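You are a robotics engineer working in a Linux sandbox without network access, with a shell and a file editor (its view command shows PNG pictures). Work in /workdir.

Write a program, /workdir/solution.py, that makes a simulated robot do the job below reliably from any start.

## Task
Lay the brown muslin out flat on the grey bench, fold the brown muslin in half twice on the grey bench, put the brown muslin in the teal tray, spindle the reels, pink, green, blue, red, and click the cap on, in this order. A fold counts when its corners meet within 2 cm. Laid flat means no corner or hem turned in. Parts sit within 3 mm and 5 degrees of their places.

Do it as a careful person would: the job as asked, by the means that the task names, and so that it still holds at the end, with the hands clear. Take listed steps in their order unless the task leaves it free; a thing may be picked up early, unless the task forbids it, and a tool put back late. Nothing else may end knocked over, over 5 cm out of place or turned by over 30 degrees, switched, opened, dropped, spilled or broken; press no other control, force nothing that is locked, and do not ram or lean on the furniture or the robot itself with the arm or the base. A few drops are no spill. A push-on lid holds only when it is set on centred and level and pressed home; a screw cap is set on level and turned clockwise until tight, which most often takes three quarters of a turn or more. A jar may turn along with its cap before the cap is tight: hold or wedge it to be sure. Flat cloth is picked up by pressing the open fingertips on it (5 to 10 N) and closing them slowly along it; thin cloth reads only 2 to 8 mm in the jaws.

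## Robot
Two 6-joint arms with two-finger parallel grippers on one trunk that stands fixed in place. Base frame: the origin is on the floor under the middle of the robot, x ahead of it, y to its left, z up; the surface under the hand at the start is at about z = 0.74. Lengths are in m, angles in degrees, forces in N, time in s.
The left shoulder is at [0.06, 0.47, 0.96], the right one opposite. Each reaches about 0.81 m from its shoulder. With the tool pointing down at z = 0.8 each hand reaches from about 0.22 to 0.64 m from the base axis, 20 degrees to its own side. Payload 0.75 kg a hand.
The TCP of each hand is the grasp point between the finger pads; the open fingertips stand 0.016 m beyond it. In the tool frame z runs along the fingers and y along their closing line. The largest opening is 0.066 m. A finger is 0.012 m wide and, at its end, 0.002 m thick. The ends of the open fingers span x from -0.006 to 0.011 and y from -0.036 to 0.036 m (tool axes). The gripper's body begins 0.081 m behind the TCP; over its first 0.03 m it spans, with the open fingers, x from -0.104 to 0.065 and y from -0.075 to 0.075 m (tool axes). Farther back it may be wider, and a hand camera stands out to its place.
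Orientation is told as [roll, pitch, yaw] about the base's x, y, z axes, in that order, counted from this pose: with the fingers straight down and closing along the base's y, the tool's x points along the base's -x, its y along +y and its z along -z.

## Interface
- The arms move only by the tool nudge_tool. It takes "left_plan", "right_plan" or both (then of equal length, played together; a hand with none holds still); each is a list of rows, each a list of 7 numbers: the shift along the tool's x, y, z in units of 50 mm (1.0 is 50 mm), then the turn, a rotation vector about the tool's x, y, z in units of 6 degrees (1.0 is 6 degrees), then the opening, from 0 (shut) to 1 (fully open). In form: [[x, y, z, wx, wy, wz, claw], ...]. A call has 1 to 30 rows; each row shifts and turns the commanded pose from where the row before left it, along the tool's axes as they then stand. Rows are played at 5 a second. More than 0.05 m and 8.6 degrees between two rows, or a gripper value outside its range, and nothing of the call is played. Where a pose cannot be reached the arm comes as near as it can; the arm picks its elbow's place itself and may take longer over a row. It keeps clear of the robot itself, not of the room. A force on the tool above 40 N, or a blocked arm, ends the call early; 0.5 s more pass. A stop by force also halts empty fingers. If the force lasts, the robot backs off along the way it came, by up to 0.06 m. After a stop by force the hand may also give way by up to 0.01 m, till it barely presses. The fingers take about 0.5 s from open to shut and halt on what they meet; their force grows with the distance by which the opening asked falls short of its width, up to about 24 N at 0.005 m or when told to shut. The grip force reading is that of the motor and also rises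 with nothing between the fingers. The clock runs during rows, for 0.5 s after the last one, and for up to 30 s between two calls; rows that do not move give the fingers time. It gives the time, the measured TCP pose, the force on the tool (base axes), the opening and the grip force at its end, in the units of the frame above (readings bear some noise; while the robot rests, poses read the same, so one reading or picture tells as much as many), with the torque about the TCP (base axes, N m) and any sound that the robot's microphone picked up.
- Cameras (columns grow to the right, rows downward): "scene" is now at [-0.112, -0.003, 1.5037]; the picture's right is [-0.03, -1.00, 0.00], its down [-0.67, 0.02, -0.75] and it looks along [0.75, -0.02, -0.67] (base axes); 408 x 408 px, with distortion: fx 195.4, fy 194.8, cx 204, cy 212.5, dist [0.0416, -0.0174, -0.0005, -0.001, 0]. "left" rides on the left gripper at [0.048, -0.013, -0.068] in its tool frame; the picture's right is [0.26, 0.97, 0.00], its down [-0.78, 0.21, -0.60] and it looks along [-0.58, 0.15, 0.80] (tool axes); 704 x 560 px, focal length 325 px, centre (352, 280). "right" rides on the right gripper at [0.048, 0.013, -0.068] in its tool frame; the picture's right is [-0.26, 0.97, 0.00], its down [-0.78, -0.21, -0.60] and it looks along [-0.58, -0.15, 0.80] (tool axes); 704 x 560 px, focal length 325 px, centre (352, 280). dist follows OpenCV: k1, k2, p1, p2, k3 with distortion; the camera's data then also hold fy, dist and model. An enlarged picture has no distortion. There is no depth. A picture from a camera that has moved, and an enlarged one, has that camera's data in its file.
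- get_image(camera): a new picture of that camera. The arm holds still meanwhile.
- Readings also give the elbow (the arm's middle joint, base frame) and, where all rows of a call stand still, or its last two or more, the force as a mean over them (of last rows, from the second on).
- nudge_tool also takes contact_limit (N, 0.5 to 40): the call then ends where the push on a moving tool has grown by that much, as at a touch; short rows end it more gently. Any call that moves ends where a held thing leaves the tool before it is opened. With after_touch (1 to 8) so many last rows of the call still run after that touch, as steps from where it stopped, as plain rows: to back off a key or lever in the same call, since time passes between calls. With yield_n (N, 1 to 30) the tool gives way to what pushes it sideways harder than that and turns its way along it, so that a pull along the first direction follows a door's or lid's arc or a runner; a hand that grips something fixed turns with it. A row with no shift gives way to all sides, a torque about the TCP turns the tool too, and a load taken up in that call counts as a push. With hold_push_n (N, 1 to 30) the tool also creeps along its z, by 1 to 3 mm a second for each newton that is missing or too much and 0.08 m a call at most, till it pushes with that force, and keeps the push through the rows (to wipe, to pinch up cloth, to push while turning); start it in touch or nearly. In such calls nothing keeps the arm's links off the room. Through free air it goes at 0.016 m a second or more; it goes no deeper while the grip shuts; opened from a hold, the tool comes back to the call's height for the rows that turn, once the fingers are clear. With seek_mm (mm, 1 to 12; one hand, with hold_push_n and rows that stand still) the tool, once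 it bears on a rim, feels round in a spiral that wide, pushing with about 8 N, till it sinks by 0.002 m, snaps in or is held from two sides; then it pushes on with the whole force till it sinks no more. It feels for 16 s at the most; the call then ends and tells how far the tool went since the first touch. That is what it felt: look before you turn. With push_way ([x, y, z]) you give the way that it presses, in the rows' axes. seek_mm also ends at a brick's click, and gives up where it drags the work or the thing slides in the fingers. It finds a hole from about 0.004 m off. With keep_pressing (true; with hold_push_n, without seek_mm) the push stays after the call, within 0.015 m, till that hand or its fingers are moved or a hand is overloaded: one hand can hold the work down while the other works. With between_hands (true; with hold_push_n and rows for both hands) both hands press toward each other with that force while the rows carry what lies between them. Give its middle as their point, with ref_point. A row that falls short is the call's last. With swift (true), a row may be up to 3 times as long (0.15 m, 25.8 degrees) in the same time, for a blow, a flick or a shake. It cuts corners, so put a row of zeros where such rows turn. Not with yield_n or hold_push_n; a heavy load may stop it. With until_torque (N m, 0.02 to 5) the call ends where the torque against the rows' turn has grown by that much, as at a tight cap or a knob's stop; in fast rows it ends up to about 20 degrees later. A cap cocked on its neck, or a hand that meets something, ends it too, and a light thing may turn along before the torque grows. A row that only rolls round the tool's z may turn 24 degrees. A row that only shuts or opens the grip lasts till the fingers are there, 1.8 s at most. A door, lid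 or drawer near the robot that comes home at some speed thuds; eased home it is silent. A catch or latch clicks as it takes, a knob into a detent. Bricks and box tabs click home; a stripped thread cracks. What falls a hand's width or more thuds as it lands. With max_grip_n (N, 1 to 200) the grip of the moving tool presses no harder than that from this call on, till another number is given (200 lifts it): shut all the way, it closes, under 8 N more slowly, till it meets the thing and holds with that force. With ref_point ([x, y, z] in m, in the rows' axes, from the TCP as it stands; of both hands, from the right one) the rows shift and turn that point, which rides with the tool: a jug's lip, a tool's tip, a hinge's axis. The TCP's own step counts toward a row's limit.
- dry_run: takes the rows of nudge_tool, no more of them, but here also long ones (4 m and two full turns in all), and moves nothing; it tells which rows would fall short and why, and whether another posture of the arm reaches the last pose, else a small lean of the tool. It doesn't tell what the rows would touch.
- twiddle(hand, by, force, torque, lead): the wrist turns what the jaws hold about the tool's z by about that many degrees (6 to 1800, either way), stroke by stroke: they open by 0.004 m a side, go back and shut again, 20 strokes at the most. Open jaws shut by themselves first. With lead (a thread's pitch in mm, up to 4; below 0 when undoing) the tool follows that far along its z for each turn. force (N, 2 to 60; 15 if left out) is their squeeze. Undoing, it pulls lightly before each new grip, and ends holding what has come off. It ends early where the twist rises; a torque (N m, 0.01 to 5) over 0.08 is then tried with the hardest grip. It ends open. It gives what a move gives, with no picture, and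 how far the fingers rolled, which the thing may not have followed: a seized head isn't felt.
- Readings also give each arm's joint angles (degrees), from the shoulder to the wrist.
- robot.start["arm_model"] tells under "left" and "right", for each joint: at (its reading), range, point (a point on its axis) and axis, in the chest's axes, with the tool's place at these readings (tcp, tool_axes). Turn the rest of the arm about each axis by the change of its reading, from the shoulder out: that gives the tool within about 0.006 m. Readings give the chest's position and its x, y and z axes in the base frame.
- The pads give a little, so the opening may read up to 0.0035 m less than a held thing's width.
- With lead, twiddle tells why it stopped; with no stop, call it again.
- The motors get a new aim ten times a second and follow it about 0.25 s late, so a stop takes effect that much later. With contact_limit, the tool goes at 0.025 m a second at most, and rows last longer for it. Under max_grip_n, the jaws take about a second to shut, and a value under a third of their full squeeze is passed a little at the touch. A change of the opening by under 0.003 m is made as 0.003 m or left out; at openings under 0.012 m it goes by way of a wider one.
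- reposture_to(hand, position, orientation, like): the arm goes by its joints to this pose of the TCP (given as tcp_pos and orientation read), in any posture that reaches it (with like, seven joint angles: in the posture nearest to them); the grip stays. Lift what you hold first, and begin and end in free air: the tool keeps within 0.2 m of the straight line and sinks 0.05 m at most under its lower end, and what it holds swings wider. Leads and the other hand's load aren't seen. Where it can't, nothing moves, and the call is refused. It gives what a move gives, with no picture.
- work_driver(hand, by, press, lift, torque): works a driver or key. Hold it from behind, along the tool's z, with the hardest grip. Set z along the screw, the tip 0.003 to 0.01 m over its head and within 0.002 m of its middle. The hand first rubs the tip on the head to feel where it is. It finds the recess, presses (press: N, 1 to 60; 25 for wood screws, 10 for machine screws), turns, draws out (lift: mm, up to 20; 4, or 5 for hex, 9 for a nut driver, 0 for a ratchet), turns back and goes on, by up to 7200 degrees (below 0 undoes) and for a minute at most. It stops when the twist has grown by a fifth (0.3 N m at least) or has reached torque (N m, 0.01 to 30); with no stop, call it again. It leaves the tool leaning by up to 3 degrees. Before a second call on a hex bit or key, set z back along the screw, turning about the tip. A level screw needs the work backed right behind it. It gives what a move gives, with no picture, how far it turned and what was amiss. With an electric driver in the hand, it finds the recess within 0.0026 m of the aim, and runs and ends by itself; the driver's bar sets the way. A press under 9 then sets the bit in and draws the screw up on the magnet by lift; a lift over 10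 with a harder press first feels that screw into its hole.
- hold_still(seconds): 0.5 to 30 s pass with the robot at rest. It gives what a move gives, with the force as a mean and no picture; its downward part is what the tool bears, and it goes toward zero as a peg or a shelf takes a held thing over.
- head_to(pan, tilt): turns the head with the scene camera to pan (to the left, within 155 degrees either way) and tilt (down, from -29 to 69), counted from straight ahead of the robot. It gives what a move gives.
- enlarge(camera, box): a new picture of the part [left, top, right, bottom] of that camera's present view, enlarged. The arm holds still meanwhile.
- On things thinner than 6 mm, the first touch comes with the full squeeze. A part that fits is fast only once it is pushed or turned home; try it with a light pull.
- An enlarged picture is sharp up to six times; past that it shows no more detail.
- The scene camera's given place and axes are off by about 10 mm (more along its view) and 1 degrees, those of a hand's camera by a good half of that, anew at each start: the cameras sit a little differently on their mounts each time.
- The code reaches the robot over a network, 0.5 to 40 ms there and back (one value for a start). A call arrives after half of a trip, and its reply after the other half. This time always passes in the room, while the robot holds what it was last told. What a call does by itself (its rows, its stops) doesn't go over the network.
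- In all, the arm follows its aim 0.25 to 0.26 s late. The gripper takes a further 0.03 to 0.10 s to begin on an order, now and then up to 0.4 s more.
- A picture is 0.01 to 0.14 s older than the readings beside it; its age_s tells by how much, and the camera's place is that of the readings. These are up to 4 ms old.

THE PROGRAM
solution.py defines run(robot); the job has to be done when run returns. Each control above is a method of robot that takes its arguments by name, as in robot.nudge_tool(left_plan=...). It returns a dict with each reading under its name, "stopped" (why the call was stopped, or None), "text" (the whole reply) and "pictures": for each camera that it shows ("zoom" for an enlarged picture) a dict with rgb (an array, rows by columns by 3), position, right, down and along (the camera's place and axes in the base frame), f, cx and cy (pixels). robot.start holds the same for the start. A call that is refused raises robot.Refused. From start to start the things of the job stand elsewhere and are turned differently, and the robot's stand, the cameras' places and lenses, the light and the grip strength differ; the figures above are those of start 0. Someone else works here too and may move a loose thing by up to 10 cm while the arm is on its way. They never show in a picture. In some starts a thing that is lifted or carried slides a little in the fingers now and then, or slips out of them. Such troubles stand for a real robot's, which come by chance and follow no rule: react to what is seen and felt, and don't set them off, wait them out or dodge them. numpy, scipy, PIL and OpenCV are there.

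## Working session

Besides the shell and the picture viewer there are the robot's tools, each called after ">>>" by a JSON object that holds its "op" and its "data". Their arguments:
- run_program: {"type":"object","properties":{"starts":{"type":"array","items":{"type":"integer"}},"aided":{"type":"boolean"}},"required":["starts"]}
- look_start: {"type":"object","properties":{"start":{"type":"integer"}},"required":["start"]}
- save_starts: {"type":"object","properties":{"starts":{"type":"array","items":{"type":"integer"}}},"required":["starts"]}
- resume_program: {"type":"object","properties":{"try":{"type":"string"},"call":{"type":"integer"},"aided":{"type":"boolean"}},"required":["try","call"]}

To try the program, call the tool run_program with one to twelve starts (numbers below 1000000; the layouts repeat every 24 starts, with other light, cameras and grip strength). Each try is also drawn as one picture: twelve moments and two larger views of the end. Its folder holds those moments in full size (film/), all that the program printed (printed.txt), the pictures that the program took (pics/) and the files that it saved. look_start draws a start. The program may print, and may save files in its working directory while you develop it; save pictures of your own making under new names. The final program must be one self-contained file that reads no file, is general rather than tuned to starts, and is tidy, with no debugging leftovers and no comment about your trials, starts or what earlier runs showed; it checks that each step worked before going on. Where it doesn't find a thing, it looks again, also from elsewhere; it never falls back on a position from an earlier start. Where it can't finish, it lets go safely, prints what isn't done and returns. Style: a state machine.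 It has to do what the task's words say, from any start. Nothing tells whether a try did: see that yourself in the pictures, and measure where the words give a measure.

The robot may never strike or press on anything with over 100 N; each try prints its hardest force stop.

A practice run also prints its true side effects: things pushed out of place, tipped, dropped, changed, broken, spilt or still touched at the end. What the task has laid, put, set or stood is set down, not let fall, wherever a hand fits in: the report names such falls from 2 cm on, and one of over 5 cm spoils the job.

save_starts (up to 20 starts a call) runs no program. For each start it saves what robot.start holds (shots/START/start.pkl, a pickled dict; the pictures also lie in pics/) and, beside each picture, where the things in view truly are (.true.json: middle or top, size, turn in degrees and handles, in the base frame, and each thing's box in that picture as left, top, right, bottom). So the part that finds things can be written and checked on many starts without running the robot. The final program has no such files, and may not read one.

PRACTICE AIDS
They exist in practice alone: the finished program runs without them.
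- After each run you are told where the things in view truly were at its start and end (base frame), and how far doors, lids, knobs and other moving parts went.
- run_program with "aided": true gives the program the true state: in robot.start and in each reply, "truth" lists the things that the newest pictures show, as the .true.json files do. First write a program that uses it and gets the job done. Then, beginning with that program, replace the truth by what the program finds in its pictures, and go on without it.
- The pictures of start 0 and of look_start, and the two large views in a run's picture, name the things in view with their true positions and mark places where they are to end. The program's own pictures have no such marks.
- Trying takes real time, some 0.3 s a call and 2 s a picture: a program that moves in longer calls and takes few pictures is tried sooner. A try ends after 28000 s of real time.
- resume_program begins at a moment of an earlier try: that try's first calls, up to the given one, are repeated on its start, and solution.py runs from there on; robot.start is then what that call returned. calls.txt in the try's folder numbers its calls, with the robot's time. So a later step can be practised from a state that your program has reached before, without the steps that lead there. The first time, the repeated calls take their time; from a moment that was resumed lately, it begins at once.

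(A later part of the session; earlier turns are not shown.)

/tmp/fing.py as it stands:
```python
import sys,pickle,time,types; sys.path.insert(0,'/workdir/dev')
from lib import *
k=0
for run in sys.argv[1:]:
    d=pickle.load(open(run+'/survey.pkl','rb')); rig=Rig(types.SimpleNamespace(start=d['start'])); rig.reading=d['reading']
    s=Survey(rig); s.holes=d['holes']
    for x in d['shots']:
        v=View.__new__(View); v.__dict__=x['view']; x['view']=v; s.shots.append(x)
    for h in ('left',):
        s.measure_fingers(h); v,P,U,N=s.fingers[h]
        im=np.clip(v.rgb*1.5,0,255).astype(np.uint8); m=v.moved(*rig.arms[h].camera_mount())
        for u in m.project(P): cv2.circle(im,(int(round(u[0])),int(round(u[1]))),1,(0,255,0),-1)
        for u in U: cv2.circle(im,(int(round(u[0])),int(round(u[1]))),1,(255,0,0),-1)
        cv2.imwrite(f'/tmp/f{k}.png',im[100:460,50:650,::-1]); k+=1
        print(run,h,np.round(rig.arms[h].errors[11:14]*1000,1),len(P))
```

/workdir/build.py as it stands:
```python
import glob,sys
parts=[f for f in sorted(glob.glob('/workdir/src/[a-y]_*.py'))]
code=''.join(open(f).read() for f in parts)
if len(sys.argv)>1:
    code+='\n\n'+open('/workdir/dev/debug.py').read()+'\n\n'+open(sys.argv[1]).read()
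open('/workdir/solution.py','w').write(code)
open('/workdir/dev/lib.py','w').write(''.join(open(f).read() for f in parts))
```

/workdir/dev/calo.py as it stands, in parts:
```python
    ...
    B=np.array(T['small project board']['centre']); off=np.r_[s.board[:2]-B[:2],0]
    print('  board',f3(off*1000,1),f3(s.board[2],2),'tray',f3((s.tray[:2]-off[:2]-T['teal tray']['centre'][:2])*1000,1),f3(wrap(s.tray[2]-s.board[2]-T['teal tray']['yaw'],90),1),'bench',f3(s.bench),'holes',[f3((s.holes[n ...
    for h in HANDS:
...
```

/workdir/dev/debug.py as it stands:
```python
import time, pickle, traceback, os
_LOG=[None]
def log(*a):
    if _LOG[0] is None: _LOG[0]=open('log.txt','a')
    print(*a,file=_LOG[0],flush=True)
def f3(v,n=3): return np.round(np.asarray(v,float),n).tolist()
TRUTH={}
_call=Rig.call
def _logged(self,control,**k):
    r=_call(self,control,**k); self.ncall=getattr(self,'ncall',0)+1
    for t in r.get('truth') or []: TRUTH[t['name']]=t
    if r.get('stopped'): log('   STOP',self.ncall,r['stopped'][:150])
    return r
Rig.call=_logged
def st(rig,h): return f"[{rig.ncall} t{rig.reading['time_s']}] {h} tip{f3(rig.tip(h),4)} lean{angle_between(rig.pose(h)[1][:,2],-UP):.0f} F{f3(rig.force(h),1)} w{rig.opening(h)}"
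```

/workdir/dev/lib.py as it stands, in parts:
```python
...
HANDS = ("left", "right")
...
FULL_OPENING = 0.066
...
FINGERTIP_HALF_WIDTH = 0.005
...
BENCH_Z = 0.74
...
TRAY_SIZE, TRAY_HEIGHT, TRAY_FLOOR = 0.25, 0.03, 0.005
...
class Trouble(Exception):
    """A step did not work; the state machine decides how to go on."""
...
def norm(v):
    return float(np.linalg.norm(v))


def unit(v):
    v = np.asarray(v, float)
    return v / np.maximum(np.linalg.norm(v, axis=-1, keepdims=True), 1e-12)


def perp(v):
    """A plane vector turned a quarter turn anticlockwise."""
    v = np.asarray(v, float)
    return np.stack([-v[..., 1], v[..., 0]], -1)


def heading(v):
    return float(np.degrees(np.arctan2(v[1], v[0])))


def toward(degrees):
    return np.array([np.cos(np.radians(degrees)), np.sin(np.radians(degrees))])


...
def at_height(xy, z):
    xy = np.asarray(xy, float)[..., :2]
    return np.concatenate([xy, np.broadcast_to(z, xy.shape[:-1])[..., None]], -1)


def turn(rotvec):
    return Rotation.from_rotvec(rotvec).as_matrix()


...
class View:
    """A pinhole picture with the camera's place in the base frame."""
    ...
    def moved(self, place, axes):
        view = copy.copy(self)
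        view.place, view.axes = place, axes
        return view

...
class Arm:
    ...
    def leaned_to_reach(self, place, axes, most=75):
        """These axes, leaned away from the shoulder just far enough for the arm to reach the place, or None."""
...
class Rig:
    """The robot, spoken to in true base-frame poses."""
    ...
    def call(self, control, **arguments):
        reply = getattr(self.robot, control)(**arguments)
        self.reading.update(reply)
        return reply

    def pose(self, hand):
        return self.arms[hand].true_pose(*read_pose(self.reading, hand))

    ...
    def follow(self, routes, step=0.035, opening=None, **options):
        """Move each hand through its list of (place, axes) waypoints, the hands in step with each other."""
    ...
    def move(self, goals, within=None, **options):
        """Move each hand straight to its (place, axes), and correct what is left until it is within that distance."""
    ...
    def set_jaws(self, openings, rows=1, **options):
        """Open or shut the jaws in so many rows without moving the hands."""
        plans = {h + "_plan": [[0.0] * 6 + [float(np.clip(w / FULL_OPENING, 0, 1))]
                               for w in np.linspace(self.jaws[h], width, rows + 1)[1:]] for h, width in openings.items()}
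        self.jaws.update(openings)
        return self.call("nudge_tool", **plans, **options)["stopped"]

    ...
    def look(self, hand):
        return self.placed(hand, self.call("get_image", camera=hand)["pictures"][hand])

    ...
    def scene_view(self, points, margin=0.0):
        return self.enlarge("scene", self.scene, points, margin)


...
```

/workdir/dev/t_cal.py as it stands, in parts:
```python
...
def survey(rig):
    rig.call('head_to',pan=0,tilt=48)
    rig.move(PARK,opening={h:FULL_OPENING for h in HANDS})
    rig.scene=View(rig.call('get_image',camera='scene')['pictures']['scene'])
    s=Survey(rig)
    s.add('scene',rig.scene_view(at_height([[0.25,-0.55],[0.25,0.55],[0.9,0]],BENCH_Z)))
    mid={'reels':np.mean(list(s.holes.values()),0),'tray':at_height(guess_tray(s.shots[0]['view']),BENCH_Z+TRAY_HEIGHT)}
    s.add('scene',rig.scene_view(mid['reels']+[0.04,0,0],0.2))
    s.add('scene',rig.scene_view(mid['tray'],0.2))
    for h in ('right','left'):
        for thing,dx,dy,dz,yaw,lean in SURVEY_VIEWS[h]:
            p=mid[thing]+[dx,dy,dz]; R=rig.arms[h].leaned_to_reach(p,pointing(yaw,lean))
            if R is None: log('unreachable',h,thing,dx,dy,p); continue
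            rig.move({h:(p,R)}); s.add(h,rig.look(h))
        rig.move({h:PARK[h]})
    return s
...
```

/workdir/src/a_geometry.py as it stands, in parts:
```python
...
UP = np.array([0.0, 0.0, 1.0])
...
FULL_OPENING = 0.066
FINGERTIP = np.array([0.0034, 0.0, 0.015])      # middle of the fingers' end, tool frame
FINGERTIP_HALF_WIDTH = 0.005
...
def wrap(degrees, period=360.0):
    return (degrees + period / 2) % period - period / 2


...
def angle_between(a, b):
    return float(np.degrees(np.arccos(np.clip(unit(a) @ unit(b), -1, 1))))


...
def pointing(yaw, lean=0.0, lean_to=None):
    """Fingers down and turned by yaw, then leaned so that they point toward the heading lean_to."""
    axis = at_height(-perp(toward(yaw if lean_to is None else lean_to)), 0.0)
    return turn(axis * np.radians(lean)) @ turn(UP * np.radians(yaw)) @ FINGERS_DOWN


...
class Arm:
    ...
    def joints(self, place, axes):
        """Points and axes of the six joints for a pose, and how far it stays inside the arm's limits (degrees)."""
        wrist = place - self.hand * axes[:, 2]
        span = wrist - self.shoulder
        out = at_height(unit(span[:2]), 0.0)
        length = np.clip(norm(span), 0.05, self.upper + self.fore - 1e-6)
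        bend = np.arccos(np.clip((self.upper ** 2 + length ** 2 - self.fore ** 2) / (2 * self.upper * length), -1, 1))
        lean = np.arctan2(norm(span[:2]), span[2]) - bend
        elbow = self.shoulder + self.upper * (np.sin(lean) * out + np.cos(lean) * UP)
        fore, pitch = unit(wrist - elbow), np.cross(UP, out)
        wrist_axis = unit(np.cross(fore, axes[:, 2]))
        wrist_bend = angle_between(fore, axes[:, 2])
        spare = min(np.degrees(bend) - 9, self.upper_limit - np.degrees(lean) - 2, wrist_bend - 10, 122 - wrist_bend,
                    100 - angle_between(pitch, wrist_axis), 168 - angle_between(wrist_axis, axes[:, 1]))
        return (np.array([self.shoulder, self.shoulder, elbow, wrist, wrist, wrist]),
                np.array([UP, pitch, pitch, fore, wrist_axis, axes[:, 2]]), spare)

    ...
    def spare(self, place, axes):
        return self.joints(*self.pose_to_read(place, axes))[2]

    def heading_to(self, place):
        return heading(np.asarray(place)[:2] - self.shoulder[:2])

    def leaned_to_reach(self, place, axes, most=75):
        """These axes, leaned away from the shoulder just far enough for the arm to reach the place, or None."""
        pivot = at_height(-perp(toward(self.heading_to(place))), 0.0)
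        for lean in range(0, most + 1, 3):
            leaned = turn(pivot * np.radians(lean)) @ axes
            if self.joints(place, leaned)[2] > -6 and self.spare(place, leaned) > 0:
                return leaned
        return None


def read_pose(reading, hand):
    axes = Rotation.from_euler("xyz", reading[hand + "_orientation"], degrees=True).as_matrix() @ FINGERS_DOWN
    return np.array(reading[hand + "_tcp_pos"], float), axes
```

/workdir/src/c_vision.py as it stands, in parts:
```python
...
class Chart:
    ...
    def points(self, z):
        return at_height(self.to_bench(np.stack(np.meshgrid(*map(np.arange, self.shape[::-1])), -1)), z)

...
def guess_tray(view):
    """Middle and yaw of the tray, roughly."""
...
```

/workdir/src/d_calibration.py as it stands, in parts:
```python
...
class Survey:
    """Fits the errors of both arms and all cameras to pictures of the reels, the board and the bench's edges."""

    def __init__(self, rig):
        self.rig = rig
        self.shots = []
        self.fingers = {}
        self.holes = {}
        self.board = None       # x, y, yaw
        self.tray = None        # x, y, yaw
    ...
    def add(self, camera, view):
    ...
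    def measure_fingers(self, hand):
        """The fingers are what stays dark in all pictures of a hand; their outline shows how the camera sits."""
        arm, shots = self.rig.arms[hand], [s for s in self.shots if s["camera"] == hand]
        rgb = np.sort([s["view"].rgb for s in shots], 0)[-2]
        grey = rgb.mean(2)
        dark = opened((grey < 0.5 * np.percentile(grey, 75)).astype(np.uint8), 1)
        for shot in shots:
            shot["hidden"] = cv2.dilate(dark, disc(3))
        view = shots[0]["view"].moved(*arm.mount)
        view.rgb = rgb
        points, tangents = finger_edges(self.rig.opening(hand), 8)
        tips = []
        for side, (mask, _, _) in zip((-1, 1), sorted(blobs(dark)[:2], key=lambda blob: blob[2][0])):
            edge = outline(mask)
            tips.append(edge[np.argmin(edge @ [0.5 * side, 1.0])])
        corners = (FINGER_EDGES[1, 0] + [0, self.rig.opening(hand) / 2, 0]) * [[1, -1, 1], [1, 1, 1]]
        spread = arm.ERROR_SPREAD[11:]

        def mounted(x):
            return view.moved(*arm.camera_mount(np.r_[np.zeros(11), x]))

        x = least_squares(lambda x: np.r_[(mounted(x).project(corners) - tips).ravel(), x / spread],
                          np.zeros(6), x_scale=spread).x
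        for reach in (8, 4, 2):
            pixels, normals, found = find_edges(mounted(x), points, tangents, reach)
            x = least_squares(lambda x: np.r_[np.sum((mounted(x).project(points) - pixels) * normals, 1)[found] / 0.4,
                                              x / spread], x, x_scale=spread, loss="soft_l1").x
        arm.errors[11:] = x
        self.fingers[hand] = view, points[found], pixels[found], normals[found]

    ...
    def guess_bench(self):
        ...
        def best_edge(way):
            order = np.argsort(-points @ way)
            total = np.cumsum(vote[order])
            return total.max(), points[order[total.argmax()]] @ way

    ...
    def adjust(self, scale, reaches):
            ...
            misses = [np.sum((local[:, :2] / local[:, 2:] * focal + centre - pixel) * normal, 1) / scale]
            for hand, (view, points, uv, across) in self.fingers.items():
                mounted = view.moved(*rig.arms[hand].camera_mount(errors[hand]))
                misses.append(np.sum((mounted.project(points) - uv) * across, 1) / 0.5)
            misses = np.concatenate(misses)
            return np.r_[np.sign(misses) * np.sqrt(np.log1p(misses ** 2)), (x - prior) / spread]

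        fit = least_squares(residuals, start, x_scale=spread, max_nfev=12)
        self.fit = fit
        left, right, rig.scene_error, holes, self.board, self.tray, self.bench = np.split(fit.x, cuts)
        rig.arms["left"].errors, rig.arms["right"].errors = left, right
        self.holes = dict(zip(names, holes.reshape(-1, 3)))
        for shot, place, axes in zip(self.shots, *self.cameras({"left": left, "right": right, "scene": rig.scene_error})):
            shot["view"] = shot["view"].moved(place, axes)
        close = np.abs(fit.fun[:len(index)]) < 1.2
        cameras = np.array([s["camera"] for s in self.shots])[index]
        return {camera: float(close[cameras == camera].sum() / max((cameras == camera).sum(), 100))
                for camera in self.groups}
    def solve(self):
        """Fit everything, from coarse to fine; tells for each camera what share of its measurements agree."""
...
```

View /workdir/view/a.png

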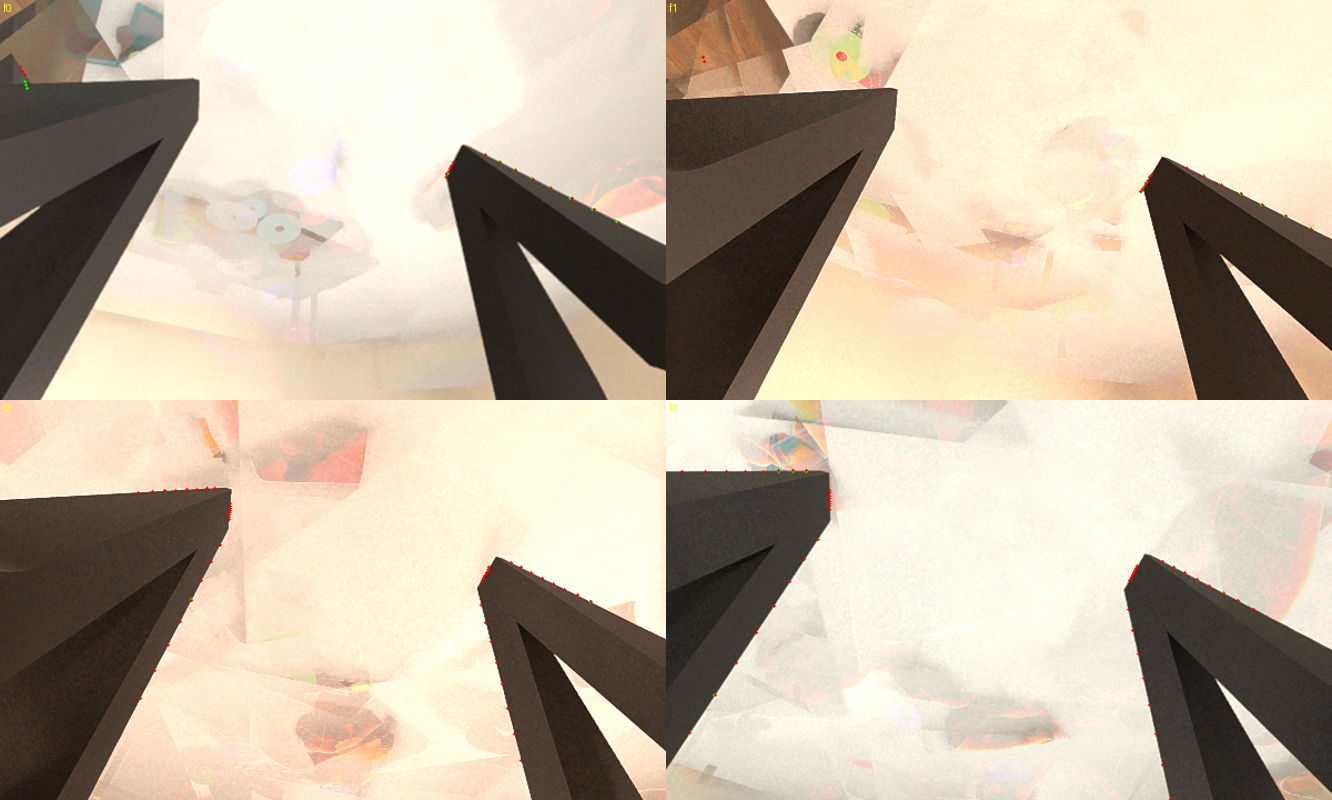

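```bash
cd /workdir; grep -l STOP runs/009_*/log.txt; for f in $(grep -l STOP runs/009_*/log.txt); do d=$(dirname $f); cat $f; sed -n '5,9p;23,27p' $d/calls.txt | cut -c1-200; done; export OMP_NUM_THREADS=1; python - <<'E'
import sys,pickle,glob,types; sys.path.insert(0,'/workdir/dev')
from lib import *
for run in sorted(glob.glob('/workdir/runs/009_*')):
    d=pickle.load(open(run+'/survey.pkl','rb'))
    print(run[-8:],end=' ')
    for k in (3,11):
        x=d['shots'][k]; P,A=x['joints']; up=P[2]-P[1]; out=unit((P[3]-P[1])[:2])
        print(np.round(x['pose'][0],3),'elbow',np.round(P[2],3),'lean %.0f'%np.degrees(np.arctan2(up[:2]@out,up[2])),'head %.0f'%heading(out),end=' | ')
    print()
print(d['start']['arm_model']['right']['range'],d['start']['arm_model']['right']['at'])
E
```

```text
runs/009_start9/log.txt
   STOP 7 stopped in row 7 (right hand): the arm was blocked (upper arm on something outside); the commanded pose is now the measured one
   STOP 25 stopped in row 7 (right hand): the arm was blocked; the commanded pose is now the measured one
5 5.5 s enlarge
6 5.6 s enlarge
7 7.4 s nudge_tool
8 7.5 s get_image
9 10.1 s nudge_tool
23 32.0 s nudge_tool
24 32.0 s get_image
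25 33.9 s nudge_tool
26 36.2 s nudge_tool
27 36.3 s get_image
_start12 [ 0.247 -0.291  1.019] elbow [ 0.015 -0.523  1.258] lean -13 head 50 | [ 0.253 -0.176  1.068] elbow [ 0.067 -0.453  1.265] lean 4 head 67 | 
9_start2 [ 0.196 -0.166  1.018] elbow [ 0.065 -0.452  1.265] lean 3 head 73 | [ 0.202 -0.049  1.065] elbow [ 0.082 -0.343  1.237] lean 25 head 80 | 
_start22 [ 0.231 -0.238  1.017] elbow [ 0.043 -0.499  1.264] lean -6 head 60 | [ 0.239 -0.123  1.067] elbow [ 0.079 -0.409  1.259] lean 12 head 72 | 
9_start4 [ 0.219 -0.285  1.019] elbow [ 0.016 -0.537  1.255] lean -15 head 57 | [ 0.222 -0.166  1.067] elbow [ 0.066 -0.452  1.265] lean 3 head 73 | 
9_start7 [ 0.215 -0.232  1.017] elbow [ 0.044 -0.502  1.264] lean -7 head 64 | [ 0.219 -0.117  1.066] elbow [ 0.076 -0.408  1.259] lean 12 head 76 | 
9_start9 [ 0.215 -0.384  1.051] elbow [-0.067 -0.559  1.224] lean -30 head 35 | [ 0.179 -0.191  1.068] elbow [ 0.057 -0.487  1.265] lean -3 head 80 | 
[[-175.0, 175.0], [-104.0, 70.0], [0.0, 0.0], [2.0, 178.0], [-175.0, 175.0], [-105.0, 126.0], [-175.0, 175.0]] [15.16, -1.57, 0.0, 94.19, 0.13, 88.24, 15.03]
```

View /workdir/runs/009_start9/film.png

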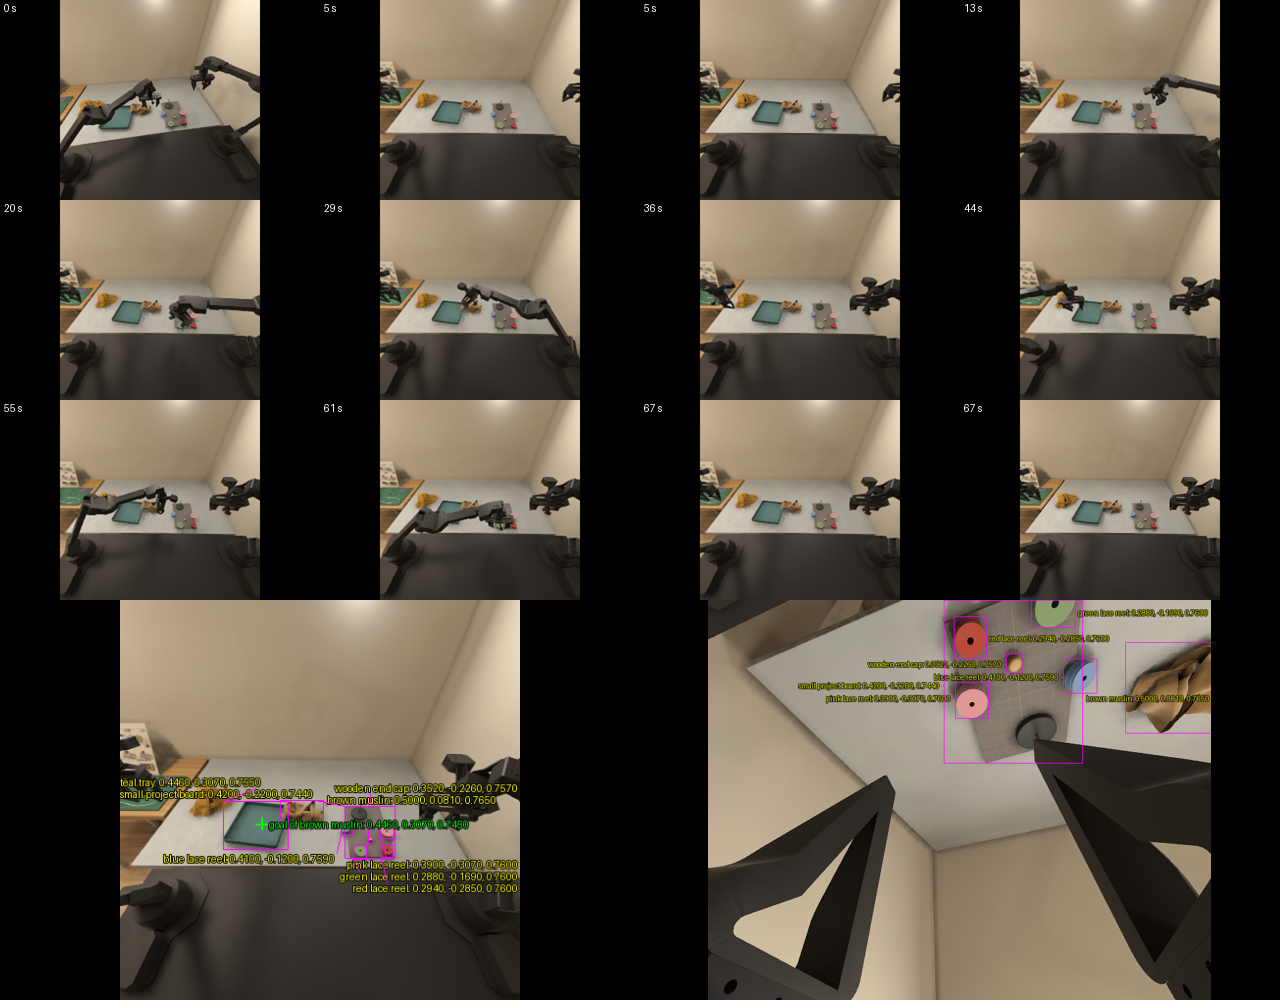

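```bash
cd /workdir; python - <<'E'
s=open('src/a_geometry.py').read()
s=s.replace('''                    100 - angle_between(pitch, wrist_axis), 168 - angle_between(wrist_axis, axes[:, 1]))''','''                    100 - angle_between(pitch, wrist_axis), 168 - angle_between(wrist_axis, axes[:, 1]),
                    np.degrees(lean) + 20, 200 * (ELBOW_ROOM - abs(elbow[1] - self.shoulder[1]) * (lean < 0)))''')
s=s.replace('''FINGERTIP = np''','''ELBOW_ROOM = 0.045                              # how far sideways an elbow may swing behind its shoulder
FINGERTIP = np''',1)
s=s.replace('''def read_pose(''','''    def upright_grip(self, tip, closing, period=180.0, most=36):
        """Axes that put both fingertips level at tip, closing as nearly along that heading as the arm allows."""
        ahead, best = self.heading_to(tip), (np.inf, None)
        for yaw in ahead + wrap(closing + 90 - ahead, period) + np.arange(-90, 91, 7.5):
            off = abs(wrap(yaw - closing - 90, period))
            for lean in range(0, most + 1, 3):
                cost = off + 1.2 * lean + 0.1 * abs(wrap(yaw - ahead))
                if cost >= best[0] or abs(wrap(yaw - ahead)) > 110:
                    break
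                axes = pointing(yaw, lean)
                if self.joints(tip, axes)[2] > -8 and all(
                        self.spare(tip + UP * rise - axes @ FINGERTIP, axes) > 0 for rise in (-0.02, 0.025)):
                    best = cost, axes
        return best[1]


def read_pose(''').replace("        return None\n\n\n    def upright_grip","        return None\n\n    def upright_grip")
open('src/a_geometry.py','w').write(s)
s=open('src/d_calibration.py').read()
s=s.replace('''        rgb = np.sort([s["view"].rgb for s in shots], 0)[-2]''','''        rgb = np.max([s["view"].rgb for s in shots], 0)''')
s=s.replace('''edge @ [0.5 * side, 1.0]''','''edge @ [1.2 * side, 1.0]''').replace("        self.fit = fit\n","")
open('src/d_calibration.py','w').write(s)
E
export OMP_NUM_THREADS=1; python build.py dev/t_cal.py; python /tmp/fing.py runs/008_* runs/009_*; python dev/calo.py runs/009_* runs/008_start{2,3,7} | grep -v '^   '
```

```text
runs/008_start12 left [ 6.8  8.  -0.2] 48
runs/008_start15 left [ 0.2  1.3 -3.8] 48
runs/008_start2 left [-8.9  5.4 15.2] 48
runs/008_start3 left [-4.8  1.1  1.3] 48
runs/008_start4 left [-2.   3.2 -4.2] 48
runs/008_start7 left [-6.1 -4.2  3.9] 48
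runs/009_start12 left [ 6.8  8.  -0.2] 48
runs/009_start2 left [-8.9  5.4 15.2] 48
runs/009_start22 left [-1.6  0.2  3. ] 48
runs/009_start4 left [-2.1  3.2 -4.3] 48
runs/009_start7 left [-6.1 -4.1  3.8] 48
runs/009_start9 left [-3.8 -2.1 -1. ] 48
runs/009_start12 cpu 4.8 440441342303000003330 {'left': 0.91, 'right': 0.94, 'scene': 0.85}
  board [-1.3, -1.4, 0.0] -0.06 tray [-0.5, 0.9] -0.1 bench [0.229, -0.625, 0.052] holes [[-0.4, 0.1, 0.5], [-0.4, -0.0, 0.1]]
runs/009_start2 cpu 5.2 130331333203010003300 {'left': 0.88, 'right': 0.93, 'scene': 0.85}
  board [5.7, 3.8, 0.0] 0.28 tray [-3.3, -0.3] -0.1 bench [0.235, -0.622, 0.345] holes [[-0.5, -0.0, 0.7], [-0.2, -0.4, 0.5]]
runs/009_start22 cpu 5.2 340332342403000002331 {'left': 0.92, 'right': 0.91, 'scene': 0.86}
  board [1.7, -2.4, 0.0] -0.22 tray [1.0, 1.0] 0.4 bench [0.232, -0.625, -0.134] holes [[-0.1, 0.3, 0.6], [-0.4, 0.5, 0.4], [-0.3, -0.3, 0.3]]
runs/009_start4 cpu 4.9 140443433202000003310 {'left': 0.9, 'right': 0.92, 'scene': 0.8}
  board [4.3, -5.5, 0.0] -0.62 tray [4.1, 0.5] -0.4 bench [0.287, -0.676, -0.505] holes [[-0.8, -0.6, 0.5], [0.4, 0.3, 0.7], [-0.7, 0.5, 0.5]]
runs/009_start7 cpu 4.7 130231310103010002300 {'left': 0.86, 'right': 0.85, 'scene': 0.79}
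  board [1.2, 0.1, 0.0] -0.02 tray [-1.0, 0.1] -0.1 bench [0.281, -0.673, 0.063] holes [[0.2, -0.1, 0.2], [0.3, 0.0, 0.7]]
runs/009_start9 cpu 4.9 240443344304010004321 {'left': 0.91, 'right': 0.91, 'scene': 0.81}
  board [0.5, -2.2, 0.0] -0.22 tray [1.7, 0.2] -0.5 bench [0.231, -0.626, -0.186] holes [[-0.3, 0.5, 0.5], [-0.6, 0.2, 0.3], [-0.5, -0.1, 0.3]]
runs/008_start2 cpu 5.1 44433423321213223 {'left': 0.85, 'right': 0.89, 'scene': 0.91}
  board [5.7, 3.3, 0.0] 0.31 tray [-3.8, 0.1] -0.1 bench [0.576, -0.837, 16.583] holes [[-0.3, -0.1, 0.4], [-0.0, -0.8, 0.1]]
runs/008_start3 cpu 4.6 23343323431113222 {'left': 0.94, 'right': 0.91, 'scene': 0.94}
  board [1.9, -4.1, 0.0] -0.73 tray [5.6, 0.9] 0.4 bench [0.234, -0.623, -0.613] holes [[0.0, 1.5, 0.7], [-0.2, 0.1, 0.7]]
runs/008_start7 cpu 4.6 34324432441233342 {'left': 0.8, 'right': 0.82, 'scene': 0.95}
  board [2.3, -2.6, 0.0] -0.1 tray [-2.5, 1.4] 0.1 bench [0.282, -0.677, 0.016] holes [[-0.0, -0.1, 0.3], [0.2, -0.1, 0.6]]
```

```bash
cd /workdir; python - <<'E'
s=open('src/d_calibration.py').read()
s=s.replace('''            order = np.argsort(-points @ way)
            total = np.cumsum(vote[order])
''','''            order = np.argsort(-points @ way)
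            total = np.where(points[order] @ way < self.board[:2] @ way - 0.08, np.cumsum(vote[order]), -np.inf)
''')
open('src/d_calibration.py','w').write(s)
E
cat > src/e_handling.py <<'E'


# ---------------------------------------------------------------- handling cloth and tray

PARKED = {"left": (np.array([0.31, 0.50, 1.04]), pointing(0)), "right": (np.array([0.36, -0.42, 1.02]), pointing(0))}
PRESS_DEPTH = 0.018         # sending the soft arm this far into the bench presses with 5 to 10 N


def tip_pose(tip, axes):
    return np.asarray(tip, float) - axes @ FINGERTIP, axes


def tip_clearance(axes):
    """How far the middle of a leaning fingertip stands above its lowest corner."""
    return FINGERTIP_HALF_WIDTH * abs(axes[2, 0])


def reachable_pose(rig, hand, tip, axes):
    """The pose with the fingertips at tip, leaned from these axes as far as the arm needs."""
    leaned = rig.arms[hand].leaned_to_reach(np.asarray(tip) - axes @ FINGERTIP, axes)
    if leaned is None:
        raise Trouble(f"the {hand} hand cannot reach {np.round(tip, 2)}")
    return tip_pose(tip, leaned)


def travel(rig, goals, height, **options):
    """Go up to that height, across, and down to the goals."""
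    routes = {}
    for hand, (place, axes) in goals.items():
        here, now = rig.pose(hand)
        routes[hand] = [reachable_pose(rig, hand, at_height(p + a @ FINGERTIP, max(height, (p + a @ FINGERTIP)[2])), a)
                        for p, a in ((here, now), (place, axes))] + [(place, axes)]
    return rig.follow(routes, **options)


def park(rig, hands=HANDS):
    away = [h for h in hands if norm(rig.pose(h)[0] - PARKED[h][0]) > 0.03]
    if away:
        travel(rig, {h: PARKED[h] for h in away}, 0.93)


def pinch(rig, grips, opening=0.04, depth=PRESS_DEPTH):
    """Press the open fingertips on the cloth and shut them slowly; grips gives each hand's (spot, axes)."""
    def poses(rise):
        return {h: tip_pose(spot + UP * (rise + tip_clearance(axes)), axes) for h, (spot, axes) in grips.items()}

    rig.set_jaws({h: opening for h in grips})
    rig.move(poses(0.012), within=0.0015)
    rig.move(poses(-depth), step=0.008, pressing=True)
    log('  pressed', *[st(rig, h) for h in grips])
    rig.set_jaws({h: 0.006 for h in grips}, rows=4)
    rig.set_jaws({h: 0.0 for h in grips})
    log('  shut', *[st(rig, h) for h in grips])


def slide_tray(rig, tray, goals):
    """Take the tray by its left wall and slide it through the goals (x, y, yaw)."""
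    def grip(pose, z):
        outward = perp(toward(pose[2]))
        return tip_pose(at_height(pose[:2] + outward * (TRAY_SIZE / 2 - 0.003), z), pointing(pose[2]))

    low = BENCH_Z + 0.013
    travel(rig, {"left": grip(tray, low + 0.04)}, 0.88, opening={"left": 0.036})
    rig.move({"left": grip(tray, low + 0.035)}, within=0.002)
    rig.move({"left": grip(tray, low)}, step=0.015)
    rig.set_jaws({"left": 0.0}, rows=2)
    log('  tray gripped', st(rig, 'left'))
    rig.follow({"left": [grip(goal, low) for goal in goals]}, step=0.015)
    rig.move({"left": grip(goals[-1], low)}, step=0.015)
    log('  tray slid', st(rig, 'left'))
    rig.set_jaws({"left": 0.025})
    rig.move({"left": grip(goals[-1], low + 0.06)})
E
cat >> dev/debug.py <<'E'
import glob as _glob, copy as _copy
def checkpoint(job,name):
    rig=job.rig; robot=rig.robot; rig.robot=None; rig.reading.pop('pictures',None)
    pickle.dump((dict(job.__dict__),TRUTH),open(f'ck_{rig.ncall:04d}_{name}.pkl','wb')); rig.robot=robot
    open('ck.txt','a').write(f"{rig.ncall} {name} {rig.reading['time_s']} {' '.join(map(str,rig.reading['left_tcp_pos']+rig.reading['right_tcp_pos']))}\n")
    log('== checkpoint',rig.ncall,name,rig.reading['time_s'])
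class _U(pickle.Unpickler):
    def find_class(self,m,n): return globals()[n] if n in globals() and isinstance(globals()[n],type) and not m.startswith(('numpy','scipy')) else super().find_class(m,n)
def restore(job,robot):
    s=robot.start
    if s['time_s']<1: return None
    key=np.r_[s['time_s']*0.01,s['left_tcp_pos'],s['right_tcp_pos']]; c=[]
    for f in _glob.glob('/workdir/runs/*_start'+os.getcwd().split('start')[-1].split('_')[0]+'*/ck.txt'):
        for l in open(f):
            w=l.split(); c.append((round(norm(np.array(w[2:],float)*np.r_[0.01,np.ones(6)]-key),4),-int(f.split('/')[-2][:3]),f[:-6]+f'ck_{int(w[0]):04d}_{w[1]}.pkl',w[1]))
    d,_,f,name=min(c); log('restore',f,d)
    state,T=_U(open(f,'rb')).load(); job.__dict__.update(state); TRUTH.update(T); job.rig.robot=robot
    return name
import sys as _sys, types as _types
if Rig.__module__ not in _sys.modules or not hasattr(_sys.modules[Rig.__module__],'Rig'):
    _m=_types.ModuleType('solmod'); _sys.modules['solmod']=_m
    for _n,_c in list(globals().items()):
        if isinstance(_c,type) and _c.__module__==Trouble.__module__ and _c is not Trouble and _n!='_c': _c.__module__='solmod'; setattr(_m,_n,_c)
def save(name,view):
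    cv2.imwrite(name+'.png',view.rgb[...,::-1]); pickle.dump((view.__dict__,dict(TRUTH)),open(name+'.pkl','wb'))
def gauge(job,p):
    B=np.array(TRUTH['small project board']['centre']); p=np.asarray(p,float)
    return (p-B)@turn(UP*np.radians(wrap(job.board[2],180))).T+np.r_[job.board[:2],B[2]]
def tcorners(job): return gauge(job,TRUTH['brown muslin']['own_corners'])
_play=Rig.play
def _checked(self,paths,**k):
    for h,p in paths.items():
        sp=[self.arms[h].spare(a,b) for a,b,_ in p]
        if min(sp)<-1: log('   REACH',h,f3(min(sp),1),f3(p[int(np.argmin(sp))][0]))
    return _play(self,paths,**k)
Rig.play=_checked
E
cat > dev/t1.py <<'E'
SURVEY_VIEWS={'right':[('reels',-0.04,-0.04,0.2,10,0),('reels',0.03,-0.08,0.2,55,5),('reels',0.1,-0.02,0.2,100,0),('reels',-0.03,0.02,0.16,-10,0),
    ('reels',-0.07,0.13,0.2,-50,5),('reels',0.06,0.16,0.17,-70,5),('reels',0.0,0.25,0.2,-75,15),('tray',-0.08,-0.22,0.2,60,15),('reels',-0.05,0.08,0.27,0,20)],
  'left':[('tray',-0.1,0.15,0.2,-45,5),('tray',0.04,0.19,0.18,-100,5),('tray',-0.12,0.0,0.2,5,0),('tray',-0.1,-0.15,0.17,45,10),('tray',0.03,-0.2,0.17,75,0),
    ('reels',0.04,0.24,0.17,-100,0),('reels',-0.08,0.17,0.15,-55,5),('reels',-0.1,0.13,0.18,-10,0),('tray',-0.06,0.03,0.28,-30,25)]}
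class Job:
    def survey(self):
        rig=self.rig
        rig.call('head_to',pan=0,tilt=48)
        rig.move(PARKED,opening={h:FULL_OPENING for h in HANDS})
        rig.scene=View(rig.call('get_image',camera='scene')['pictures']['scene'])
        s=Survey(rig)
        s.add('scene',rig.scene_view(at_height([[0.25,-0.55],[0.25,0.55],[0.9,0]],BENCH_Z)))
        mid={'reels':np.mean(list(s.holes.values()),0),'tray':at_height(guess_tray(s.shots[0]['view']),BENCH_Z+TRAY_HEIGHT)}
        s.add('scene',rig.scene_view(mid['reels']+[0.04,0,0],0.2))
        s.add('scene',rig.scene_view(mid['tray'],0.2))
        for h in ('right','left'):
            for thing,dx,dy,dz,yaw,lean in SURVEY_VIEWS[h]:
                p=mid[thing]+[dx,dy,dz]; R=rig.arms[h].leaned_to_reach(p,pointing(yaw,lean))
                if R is None: log('unreachable',h,thing,dx,dy,p); continue
                rig.move({h:(p,R)}); s.add(h,rig.look(h))
            rig.move({h:PARKED[h]})
        log(s.solve(),s.board,s.tray,s.bench)
        rig.scene=rig.scene.moved(rig.scene.place+rig.scene_error[:3],turn(rig.scene_error[3:])@rig.scene.axes)
        self.board,self.tray,self.bench,self.holes=s.board,s.tray,s.bench,s.holes
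        self.front=self.bench[0]; self.yr=self.board[1]+0.17
    def snap(self,name):
        v=self.rig.scene_view(at_height([[self.front-0.02,self.yr-0.08],[self.front-0.02,self.yr+0.45],[0.72,0.1]],BENCH_Z)); save(name,v)
        m=TRUTH['brown muslin']; log(name,'corners',f3(tcorners(self)),'open',m['lies_open'],'top',m['top_z']); return v
    def clear(self):
        t=self.tray.copy(); t[2]=wrap(t[2],90)
        slide_tray(self.rig,t,[np.array([self.front+0.14,t[1]+0.03,t[2]/2]),np.array([self.front+0.135,t[1]+0.08,0]),np.array([self.front+0.135,self.yr+0.62,0])])
        park(self.rig); self.snap('s0'); log(TRUTH['teal tray'])
    def flat(self):
        rig=self.rig; C=tcorners(self); mid=gauge(self,TRUTH['brown muslin']['centre'])
        grips={}
        for h,c in (('right',C[1]),('left',C[2])):
            inward=unit((mid-c)[:2]); spot=at_height(c[:2]+inward*0.012,BENCH_Z if c[2]<0.76 else c[2]-0.015)
            R=rig.arms[h].upright_grip(spot,heading(inward)+(90 if h=='right' else 0))
            travel(rig,{h:tip_pose(spot+UP*0.05,R)},0.86); save('h_'+h,rig.look(h))
            pinch(rig,{h:(spot,R)})
            rig.move({h:tip_pose(spot+UP*0.03+[0,-0.03*(h=='right'),0],R)},step=0.015); save('g_'+h,rig.look(h)); log(st(rig,h),f3(tcorners(self)))
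        y={'right':self.yr+0.015,'left':self.yr+0.32}
        def both(x,z,k=1): return {h:reachable_pose(rig,h,[x,self.yr+0.1675+k*(y[h]-self.yr-0.1675),z],pointing(0)) for h in HANDS}
        rig.move(both(0.5,0.95,0.7),step=0.025); rig.move(both(0.55,1.12),step=0.025); self.snap('s1'); log(*[st(rig,h) for h in HANDS])
        x0=self.front+0.02
        way=[both(x0+0.33,1.10),both(x0+0.33,1.06),both(x0+0.25,0.96),both(x0+0.15,0.87),both(x0+0.05,0.79),both(x0,0.755)]
        rig.follow({h:[w[h] for w in way] for h in HANDS},step=0.02); self.snap('s2')
        rig.set_jaws({h:0.03 for h in HANDS}); park(rig); self.snap('s3')
STEPS=['survey','clear','flat']
def run(robot):
    job=Job(); name=restore(job,robot)
    if name is None: job.rig=Rig(robot)
    for s in STEPS[STEPS.index(name)+1 if name else 0:]:
        try: getattr(job,s)()
        except Exception: log(traceback.format_exc()); return
        checkpoint(job,s)
E
python build.py dev/t1.py; python -c "import solution"
```

```text
(no output)
```

>>> {"op": "run_program", "data": {"starts": [4,9,12], "aided": true}}

```text
start 4: the program crashed; ended at 66 s after 45 calls; force stops 0; side effects: none; picture: runs/010_start4/film.png
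truly, at the start (base frame, m): brown muslin middle [0.516, -0.039, 0.762], its own corners [[0.48, -0.024, 0.741], [0.483, -0.151, 0.745], [0.507, 0.025, 0.781], [0.584, 0.088, 0.741]], 19% lying open; grey bench top [0.68, 0.035, 0.74], turned -90.0 degrees; tray top [0.472, 0.279, 0.745], turned -68.0 degrees; pink lace reel middle [0.507, -0.347, 0.76], turned 81.0 degrees; green lace reel middle [0.311, -0.229, 0.758], turned -123.0 degrees; blue lace reel middle [0.453, -0.206, 0.76], turned -100.0 degrees; red lace reel middle [0.422, -0.308, 0.76], turned -35.0 degrees; wooden end cap middle [0.588, -0.315, 0.757], turned -99.0 degrees; small project board middle [0.47, -0.27, 0.744], turned -90.0 degrees; reel spindle middle [0.56, -0.245, 0.805], turned -90.0 degrees; teal tray middle [0.472, 0.279, 0.755], turned -68.0 degrees
truly, at the end (base frame, m): brown muslin middle [0.516, -0.039, 0.762], its own corners [[0.48, -0.024, 0.741], [0.483, -0.151, 0.745], [0.507, 0.025, 0.781], [0.584, 0.088, 0.741]], 19% lying open; grey bench top [0.68, 0.035, 0.74], turned -90.0 degrees; tray top [0.472, 0.279, 0.745], turned -68.0 degrees; pink lace reel middle [0.507, -0.347, 0.76], turned 81.0 degrees; green lace reel middle [0.311, -0.229, 0.758], turned -123.0 degrees; blue lace reel middle [0.453, -0.206, 0.76], turned -100.0 degrees; red lace reel middle [0.422, -0.308, 0.76], turned -35.0 degrees; wooden end cap middle [0.588, -0.315, 0.757], turned -99.0 degrees; small project board middle [0.47, -0.27, 0.744], turned -90.0 degrees; reel spindle middle [0.56, -0.245, 0.805], turned -90.0 degrees; teal tray middle [0.472, 0.279, 0.755], turned -68.0 degrees; yellow t-shirt middle [0.643, 0.549, 0.772], its own corners (two of the hem, then the upper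 outer ends) [[0.564, 0.545, 0.741], [0.636, 0.553, 0.741], [0.692, 0.451, 0.741], [0.588, 0.626, 0.741]], the middle of its top edge [0.727, 0.527, 0.745], 20% lying open
Traceback (most recent call last):
  File "solution.py", line 973, in run
    checkpoint(job,s)
    ~~~~~~~~~~^^^^^^^
  File "solution.py", line 883, in checkpoint
    pickle.dump((dict(job.__dict__),TRUTH),open(f'ck_{rig.ncall:04d}_{name}.pkl','wb')); rig.robot=robot
    ~~~~~~~~~~~^^^^^^^^^^^^^^^^^^^^^^^^^^^^^^^^^^^^^^^^^^^^^^^^^^^^^^^^^^^^^^^^^^^^^^^^
_pickle.PicklingError: Can't pickle <class '<run_path>.Rig'>: import of module '<run_path>' failed

start 9: the program crashed; ended at 68 s after 45 calls; force stops 0; side effects: none; picture: runs/010_start9/film.png
truly, at the start (base frame, m): brown muslin middle [0.5, 0.081, 0.765], its own corners [[0.458, 0.077, 0.741], [0.532, -0.008, 0.751], [0.49, 0.119, 0.781], [0.506, 0.221, 0.746]], 18% lying open; grey bench top [0.63, 0.085, 0.74], turned -90.0 degrees; tray top [0.446, 0.307, 0.745], turned -97.0 degrees; pink lace reel middle [0.39, -0.307, 0.76], turned -142.0 degrees; green lace reel middle [0.288, -0.169, 0.76], turned 26.0 degrees; blue lace reel middle [0.41, -0.12, 0.759], turned 139.0 degrees; red lace reel middle [0.294, -0.285, 0.76], turned -67.0 degrees; wooden end cap middle [0.352, -0.226, 0.757], turned 175.0 degrees; small project board middle [0.42, -0.22, 0.744], turned -90.0 degrees; reel spindle middle [0.51, -0.195, 0.805], turned -90.0 degrees; teal tray middle [0.446, 0.307, 0.755], turned -97.0 degrees
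truly, at the end (base frame, m): brown muslin middle [0.5, 0.081, 0.765], its own corners [[0.458, 0.077, 0.741], [0.532, -0.008, 0.751], [0.49, 0.119, 0.781], [0.506, 0.221, 0.746]], 18% lying open; grey bench top [0.63, 0.085, 0.74], turned -90.0 degrees; tray top [0.446, 0.307, 0.745], turned -97.0 degrees; pink lace reel middle [0.39, -0.307, 0.76], turned -142.0 degrees; green lace reel middle [0.288, -0.169, 0.76], turned 26.0 degrees; blue lace reel middle [0.41, -0.12, 0.759], turned 139.0 degrees; red lace reel middle [0.294, -0.285, 0.76], turned -67.0 degrees; wooden end cap middle [0.352, -0.226, 0.757], turned 175.0 degrees; small project board middle [0.42, -0.22, 0.744], turned -90.0 degrees; teal tray middle [0.446, 0.307, 0.755], turned -97.0 degrees; reel spindle middle [0.51, -0.195, 0.805], turned -90.0 degrees; yellow t-shirt middle [0.593, 0.599, 0.772], its own corners (two of the hem, then the upper outer ends) [[0.514, 0.595, 0.741], [0.586, 0.603, 0.741], [0.642, 0.501, 0.741], [0.538, 0.676, 0.741]], the middle of its top edge [0.677, 0.577, 0.745], 20% lying open
Traceback (most recent call last):
  File "solution.py", line 973, in run
    checkpoint(job,s)
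    ~~~~~~~~~~^^^^^^^
  File "solution.py", line 883, in checkpoint
    pickle.dump((dict(job.__dict__),TRUTH),open(f'ck_{rig.ncall:04d}_{name}.pkl','wb')); rig.robot=robot
    ~~~~~~~~~~~^^^^^^^^^^^^^^^^^^^^^^^^^^^^^^^^^^^^^^^^^^^^^^^^^^^^^^^^^^^^^^^^^^^^^^^^
_pickle.PicklingError: Can't pickle <class '<run_path>.Rig'>: import of module '<run_path>' failed

start 12: the program crashed; ended at 66 s after 45 calls; force stops 0; side effects: none; picture: runs/010_start12/film.png
truly, at the start (base frame, m): brown muslin middle [0.494, 0.033, 0.765], its own corners [[0.455, 0.028, 0.743], [0.511, -0.055, 0.751], [0.499, 0.109, 0.772], [0.479, 0.162, 0.741]], 17% lying open; grey bench top [0.63, 0.085, 0.74], turned -90.0 degrees; tray top [0.469, 0.299, 0.745], turned -88.0 degrees; pink lace reel middle [0.295, -0.105, 0.756], turned 167.0 degrees; green lace reel middle [0.37, -0.334, 0.756], turned 179.0 degrees; blue lace reel middle [0.344, -0.193, 0.76], turned -66.0 degrees; red lace reel middle [0.32, -0.268, 0.76], turned -90.0 degrees; wooden end cap middle [0.37, -0.09, 0.749], turned -159.0 degrees; small project board middle [0.42, -0.22, 0.744], turned -90.0 degrees; reel spindle middle [0.51, -0.195, 0.805], turned -90.0 degrees; teal tray middle [0.469, 0.299, 0.755], turned -88.0 degrees
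truly, at the end (base frame, m): brown muslin middle [0.494, 0.033, 0.765], its own corners [[0.455, 0.028, 0.743], [0.511, -0.055, 0.751], [0.499, 0.109, 0.772], [0.479, 0.162, 0.741]], 17% lying open; grey bench top [0.63, 0.085, 0.74], turned -90.0 degrees; tray top [0.469, 0.299, 0.745], turned -88.0 degrees; pink lace reel middle [0.295, -0.105, 0.756], turned 167.0 degrees; green lace reel middle [0.37, -0.334, 0.756], turned 179.0 degrees; blue lace reel middle [0.344, -0.193, 0.76], turned -66.0 degrees; red lace reel middle [0.32, -0.268, 0.76], turned -90.0 degrees; wooden end cap middle [0.37, -0.09, 0.749], turned -159.0 degrees; small project board middle [0.42, -0.22, 0.744], turned -90.0 degrees; reel spindle middle [0.51, -0.195, 0.805], turned -90.0 degrees; teal tray middle [0.469, 0.299, 0.755], turned -88.0 degrees; yellow t-shirt middle [0.593, 0.599, 0.772], its own corners (two of the hem, then the upper outer ends) [[0.514, 0.595, 0.741], [0.586, 0.603, 0.741], [0.642, 0.501, 0.741], [0.538, 0.676, 0.741]], the middle of its top edge [0.677, 0.577, 0.745], 20% lying open
Traceback (most recent call last):
  File "solution.py", line 973, in run
    checkpoint(job,s)
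    ~~~~~~~~~~^^^^^^^
  File "solution.py", line 883, in checkpoint
    pickle.dump((dict(job.__dict__),TRUTH),open(f'ck_{rig.ncall:04d}_{name}.pkl','wb')); rig.robot=robot
    ~~~~~~~~~~~^^^^^^^^^^^^^^^^^^^^^^^^^^^^^^^^^^^^^^^^^^^^^^^^^^^^^^^^^^^^^^^^^^^^^^^^
_pickle.PicklingError: Can't pickle <class '<run_path>.Rig'>: import of module '<run_path>' failed
```

```bash
cd /workdir; cut -c1-330 runs/010_*/log.txt; ./m 8 240 runs/010_start{4,9,12}/{s0,h_right,g_right,h_left,g_left,s1,s2,s3}.png
```

```text
{'left': 0.9077490774907749, 'right': 0.9174041297935103, 'scene': 0.8225806451612904} [ 0.41846715 -0.22101129 -0.01413582] [0.46647295 0.29934539 1.72456579] [ 0.22805888 -0.62493172  0.14711639]
{'left': 0.9342629482071713, 'right': 0.92, 'scene': 0.7602040816326531} [ 0.47428362 -0.27542166 -0.55784134] [ 0.48013698  0.27403732 21.12202292] [ 0.28654758 -0.67499915 -0.42544504]
{'left': 0.9050387596899225, 'right': 0.8962108731466227, 'scene': 0.7954545454545454} [ 0.42005798 -0.22266417 -0.27241383] [ 0.44811699  0.30434328 -7.71271891] [ 0.23086886 -0.62452938 -0.1790398 ]Traceback (most recent call last):
  File "/workdir/dev/mont.py", line 5, in <module>
    ims=[Image.open(f).convert('RGB') for f in fs]
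         ~~~~~~~~~~^^^
    fp = builtins.open(filename, "rb")
FileNotFoundError: [Errno 2] No such file or directory: 'runs/010_start4/s0.png'
```

```bash
cd /workdir; python - <<'E'
s=open('dev/debug.py').read()
a=s.index('import sys as _sys'); b=s.index('def save(')
s=s[:a]+s[b:]
a=s.index('class _U('); b=s.index('def restore(')
s=s[:a]+'''class _P(pickle.Pickler):
    def persistent_id(self,o):
        return o.__name__ if isinstance(o,type) and globals().get(o.__name__) is o and o.__module__==Trouble.__module__ else None
    def reducer_override(self,o):
        t=type(o)
        if t.__module__==Trouble.__module__ and globals().get(t.__name__) is t and not isinstance(o,type):
            import copyreg; return copyreg._reconstructor,(t,object,None),o.__dict__
        return NotImplemented
class _U(pickle.Unpickler):
    def persistent_load(self,n): return globals()[n]
'''+s[b:]
s=s.replace("pickle.dump((dict(job.__dict__),TRUTH),open(f'ck_{rig.ncall:04d}_{name}.pkl','wb')); rig.robot=robot","f=open(f'ck_{rig.ncall:04d}_{name}.pkl','wb'); _P(f).dump((dict(job.__dict__),TRUTH)); f.close(); rig.robot=robot")
s=s.replace("' '.join(map(str,rig.reading['left_tcp_pos']+rig.reading['right_tcp_pos']))","' '.join(map(str,list(rig.reading['left_tcp_pos'])+list(rig.reading['right_tcp_pos'])))")
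open('dev/debug.py','w').write(s)
E
python build.py dev/t1.py; mkdir -p /workdir/runs/000_start99 && cd /workdir/runs/000_start99 && python - <<'E'
import runpy,pickle,types
g=runpy.run_path('/workdir/solution.py'); g=g['run'].__globals__
st=pickle.load(open('/workdir/shots/2/start.pkl','rb'))
job=g['Job'](); job.rig=g['Rig'](types.SimpleNamespace(start=st)); job.rig.ncall=3; job.rig.scene=g['View'](st['pictures']['scene']); job.rig.reading['time_s']=5
g['checkpoint'](job,'x'); j2=g['Job'](); print(g['restore'](j2,types.SimpleNamespace(start=dict(st,time_s=5))), j2.rig.pose('left')[0], j2.rig.scene.size)
E
rm -r /workdir/runs/000_start99
```

```text
x [ 0.3514 -0.0013  0.9621] [408 408]
```

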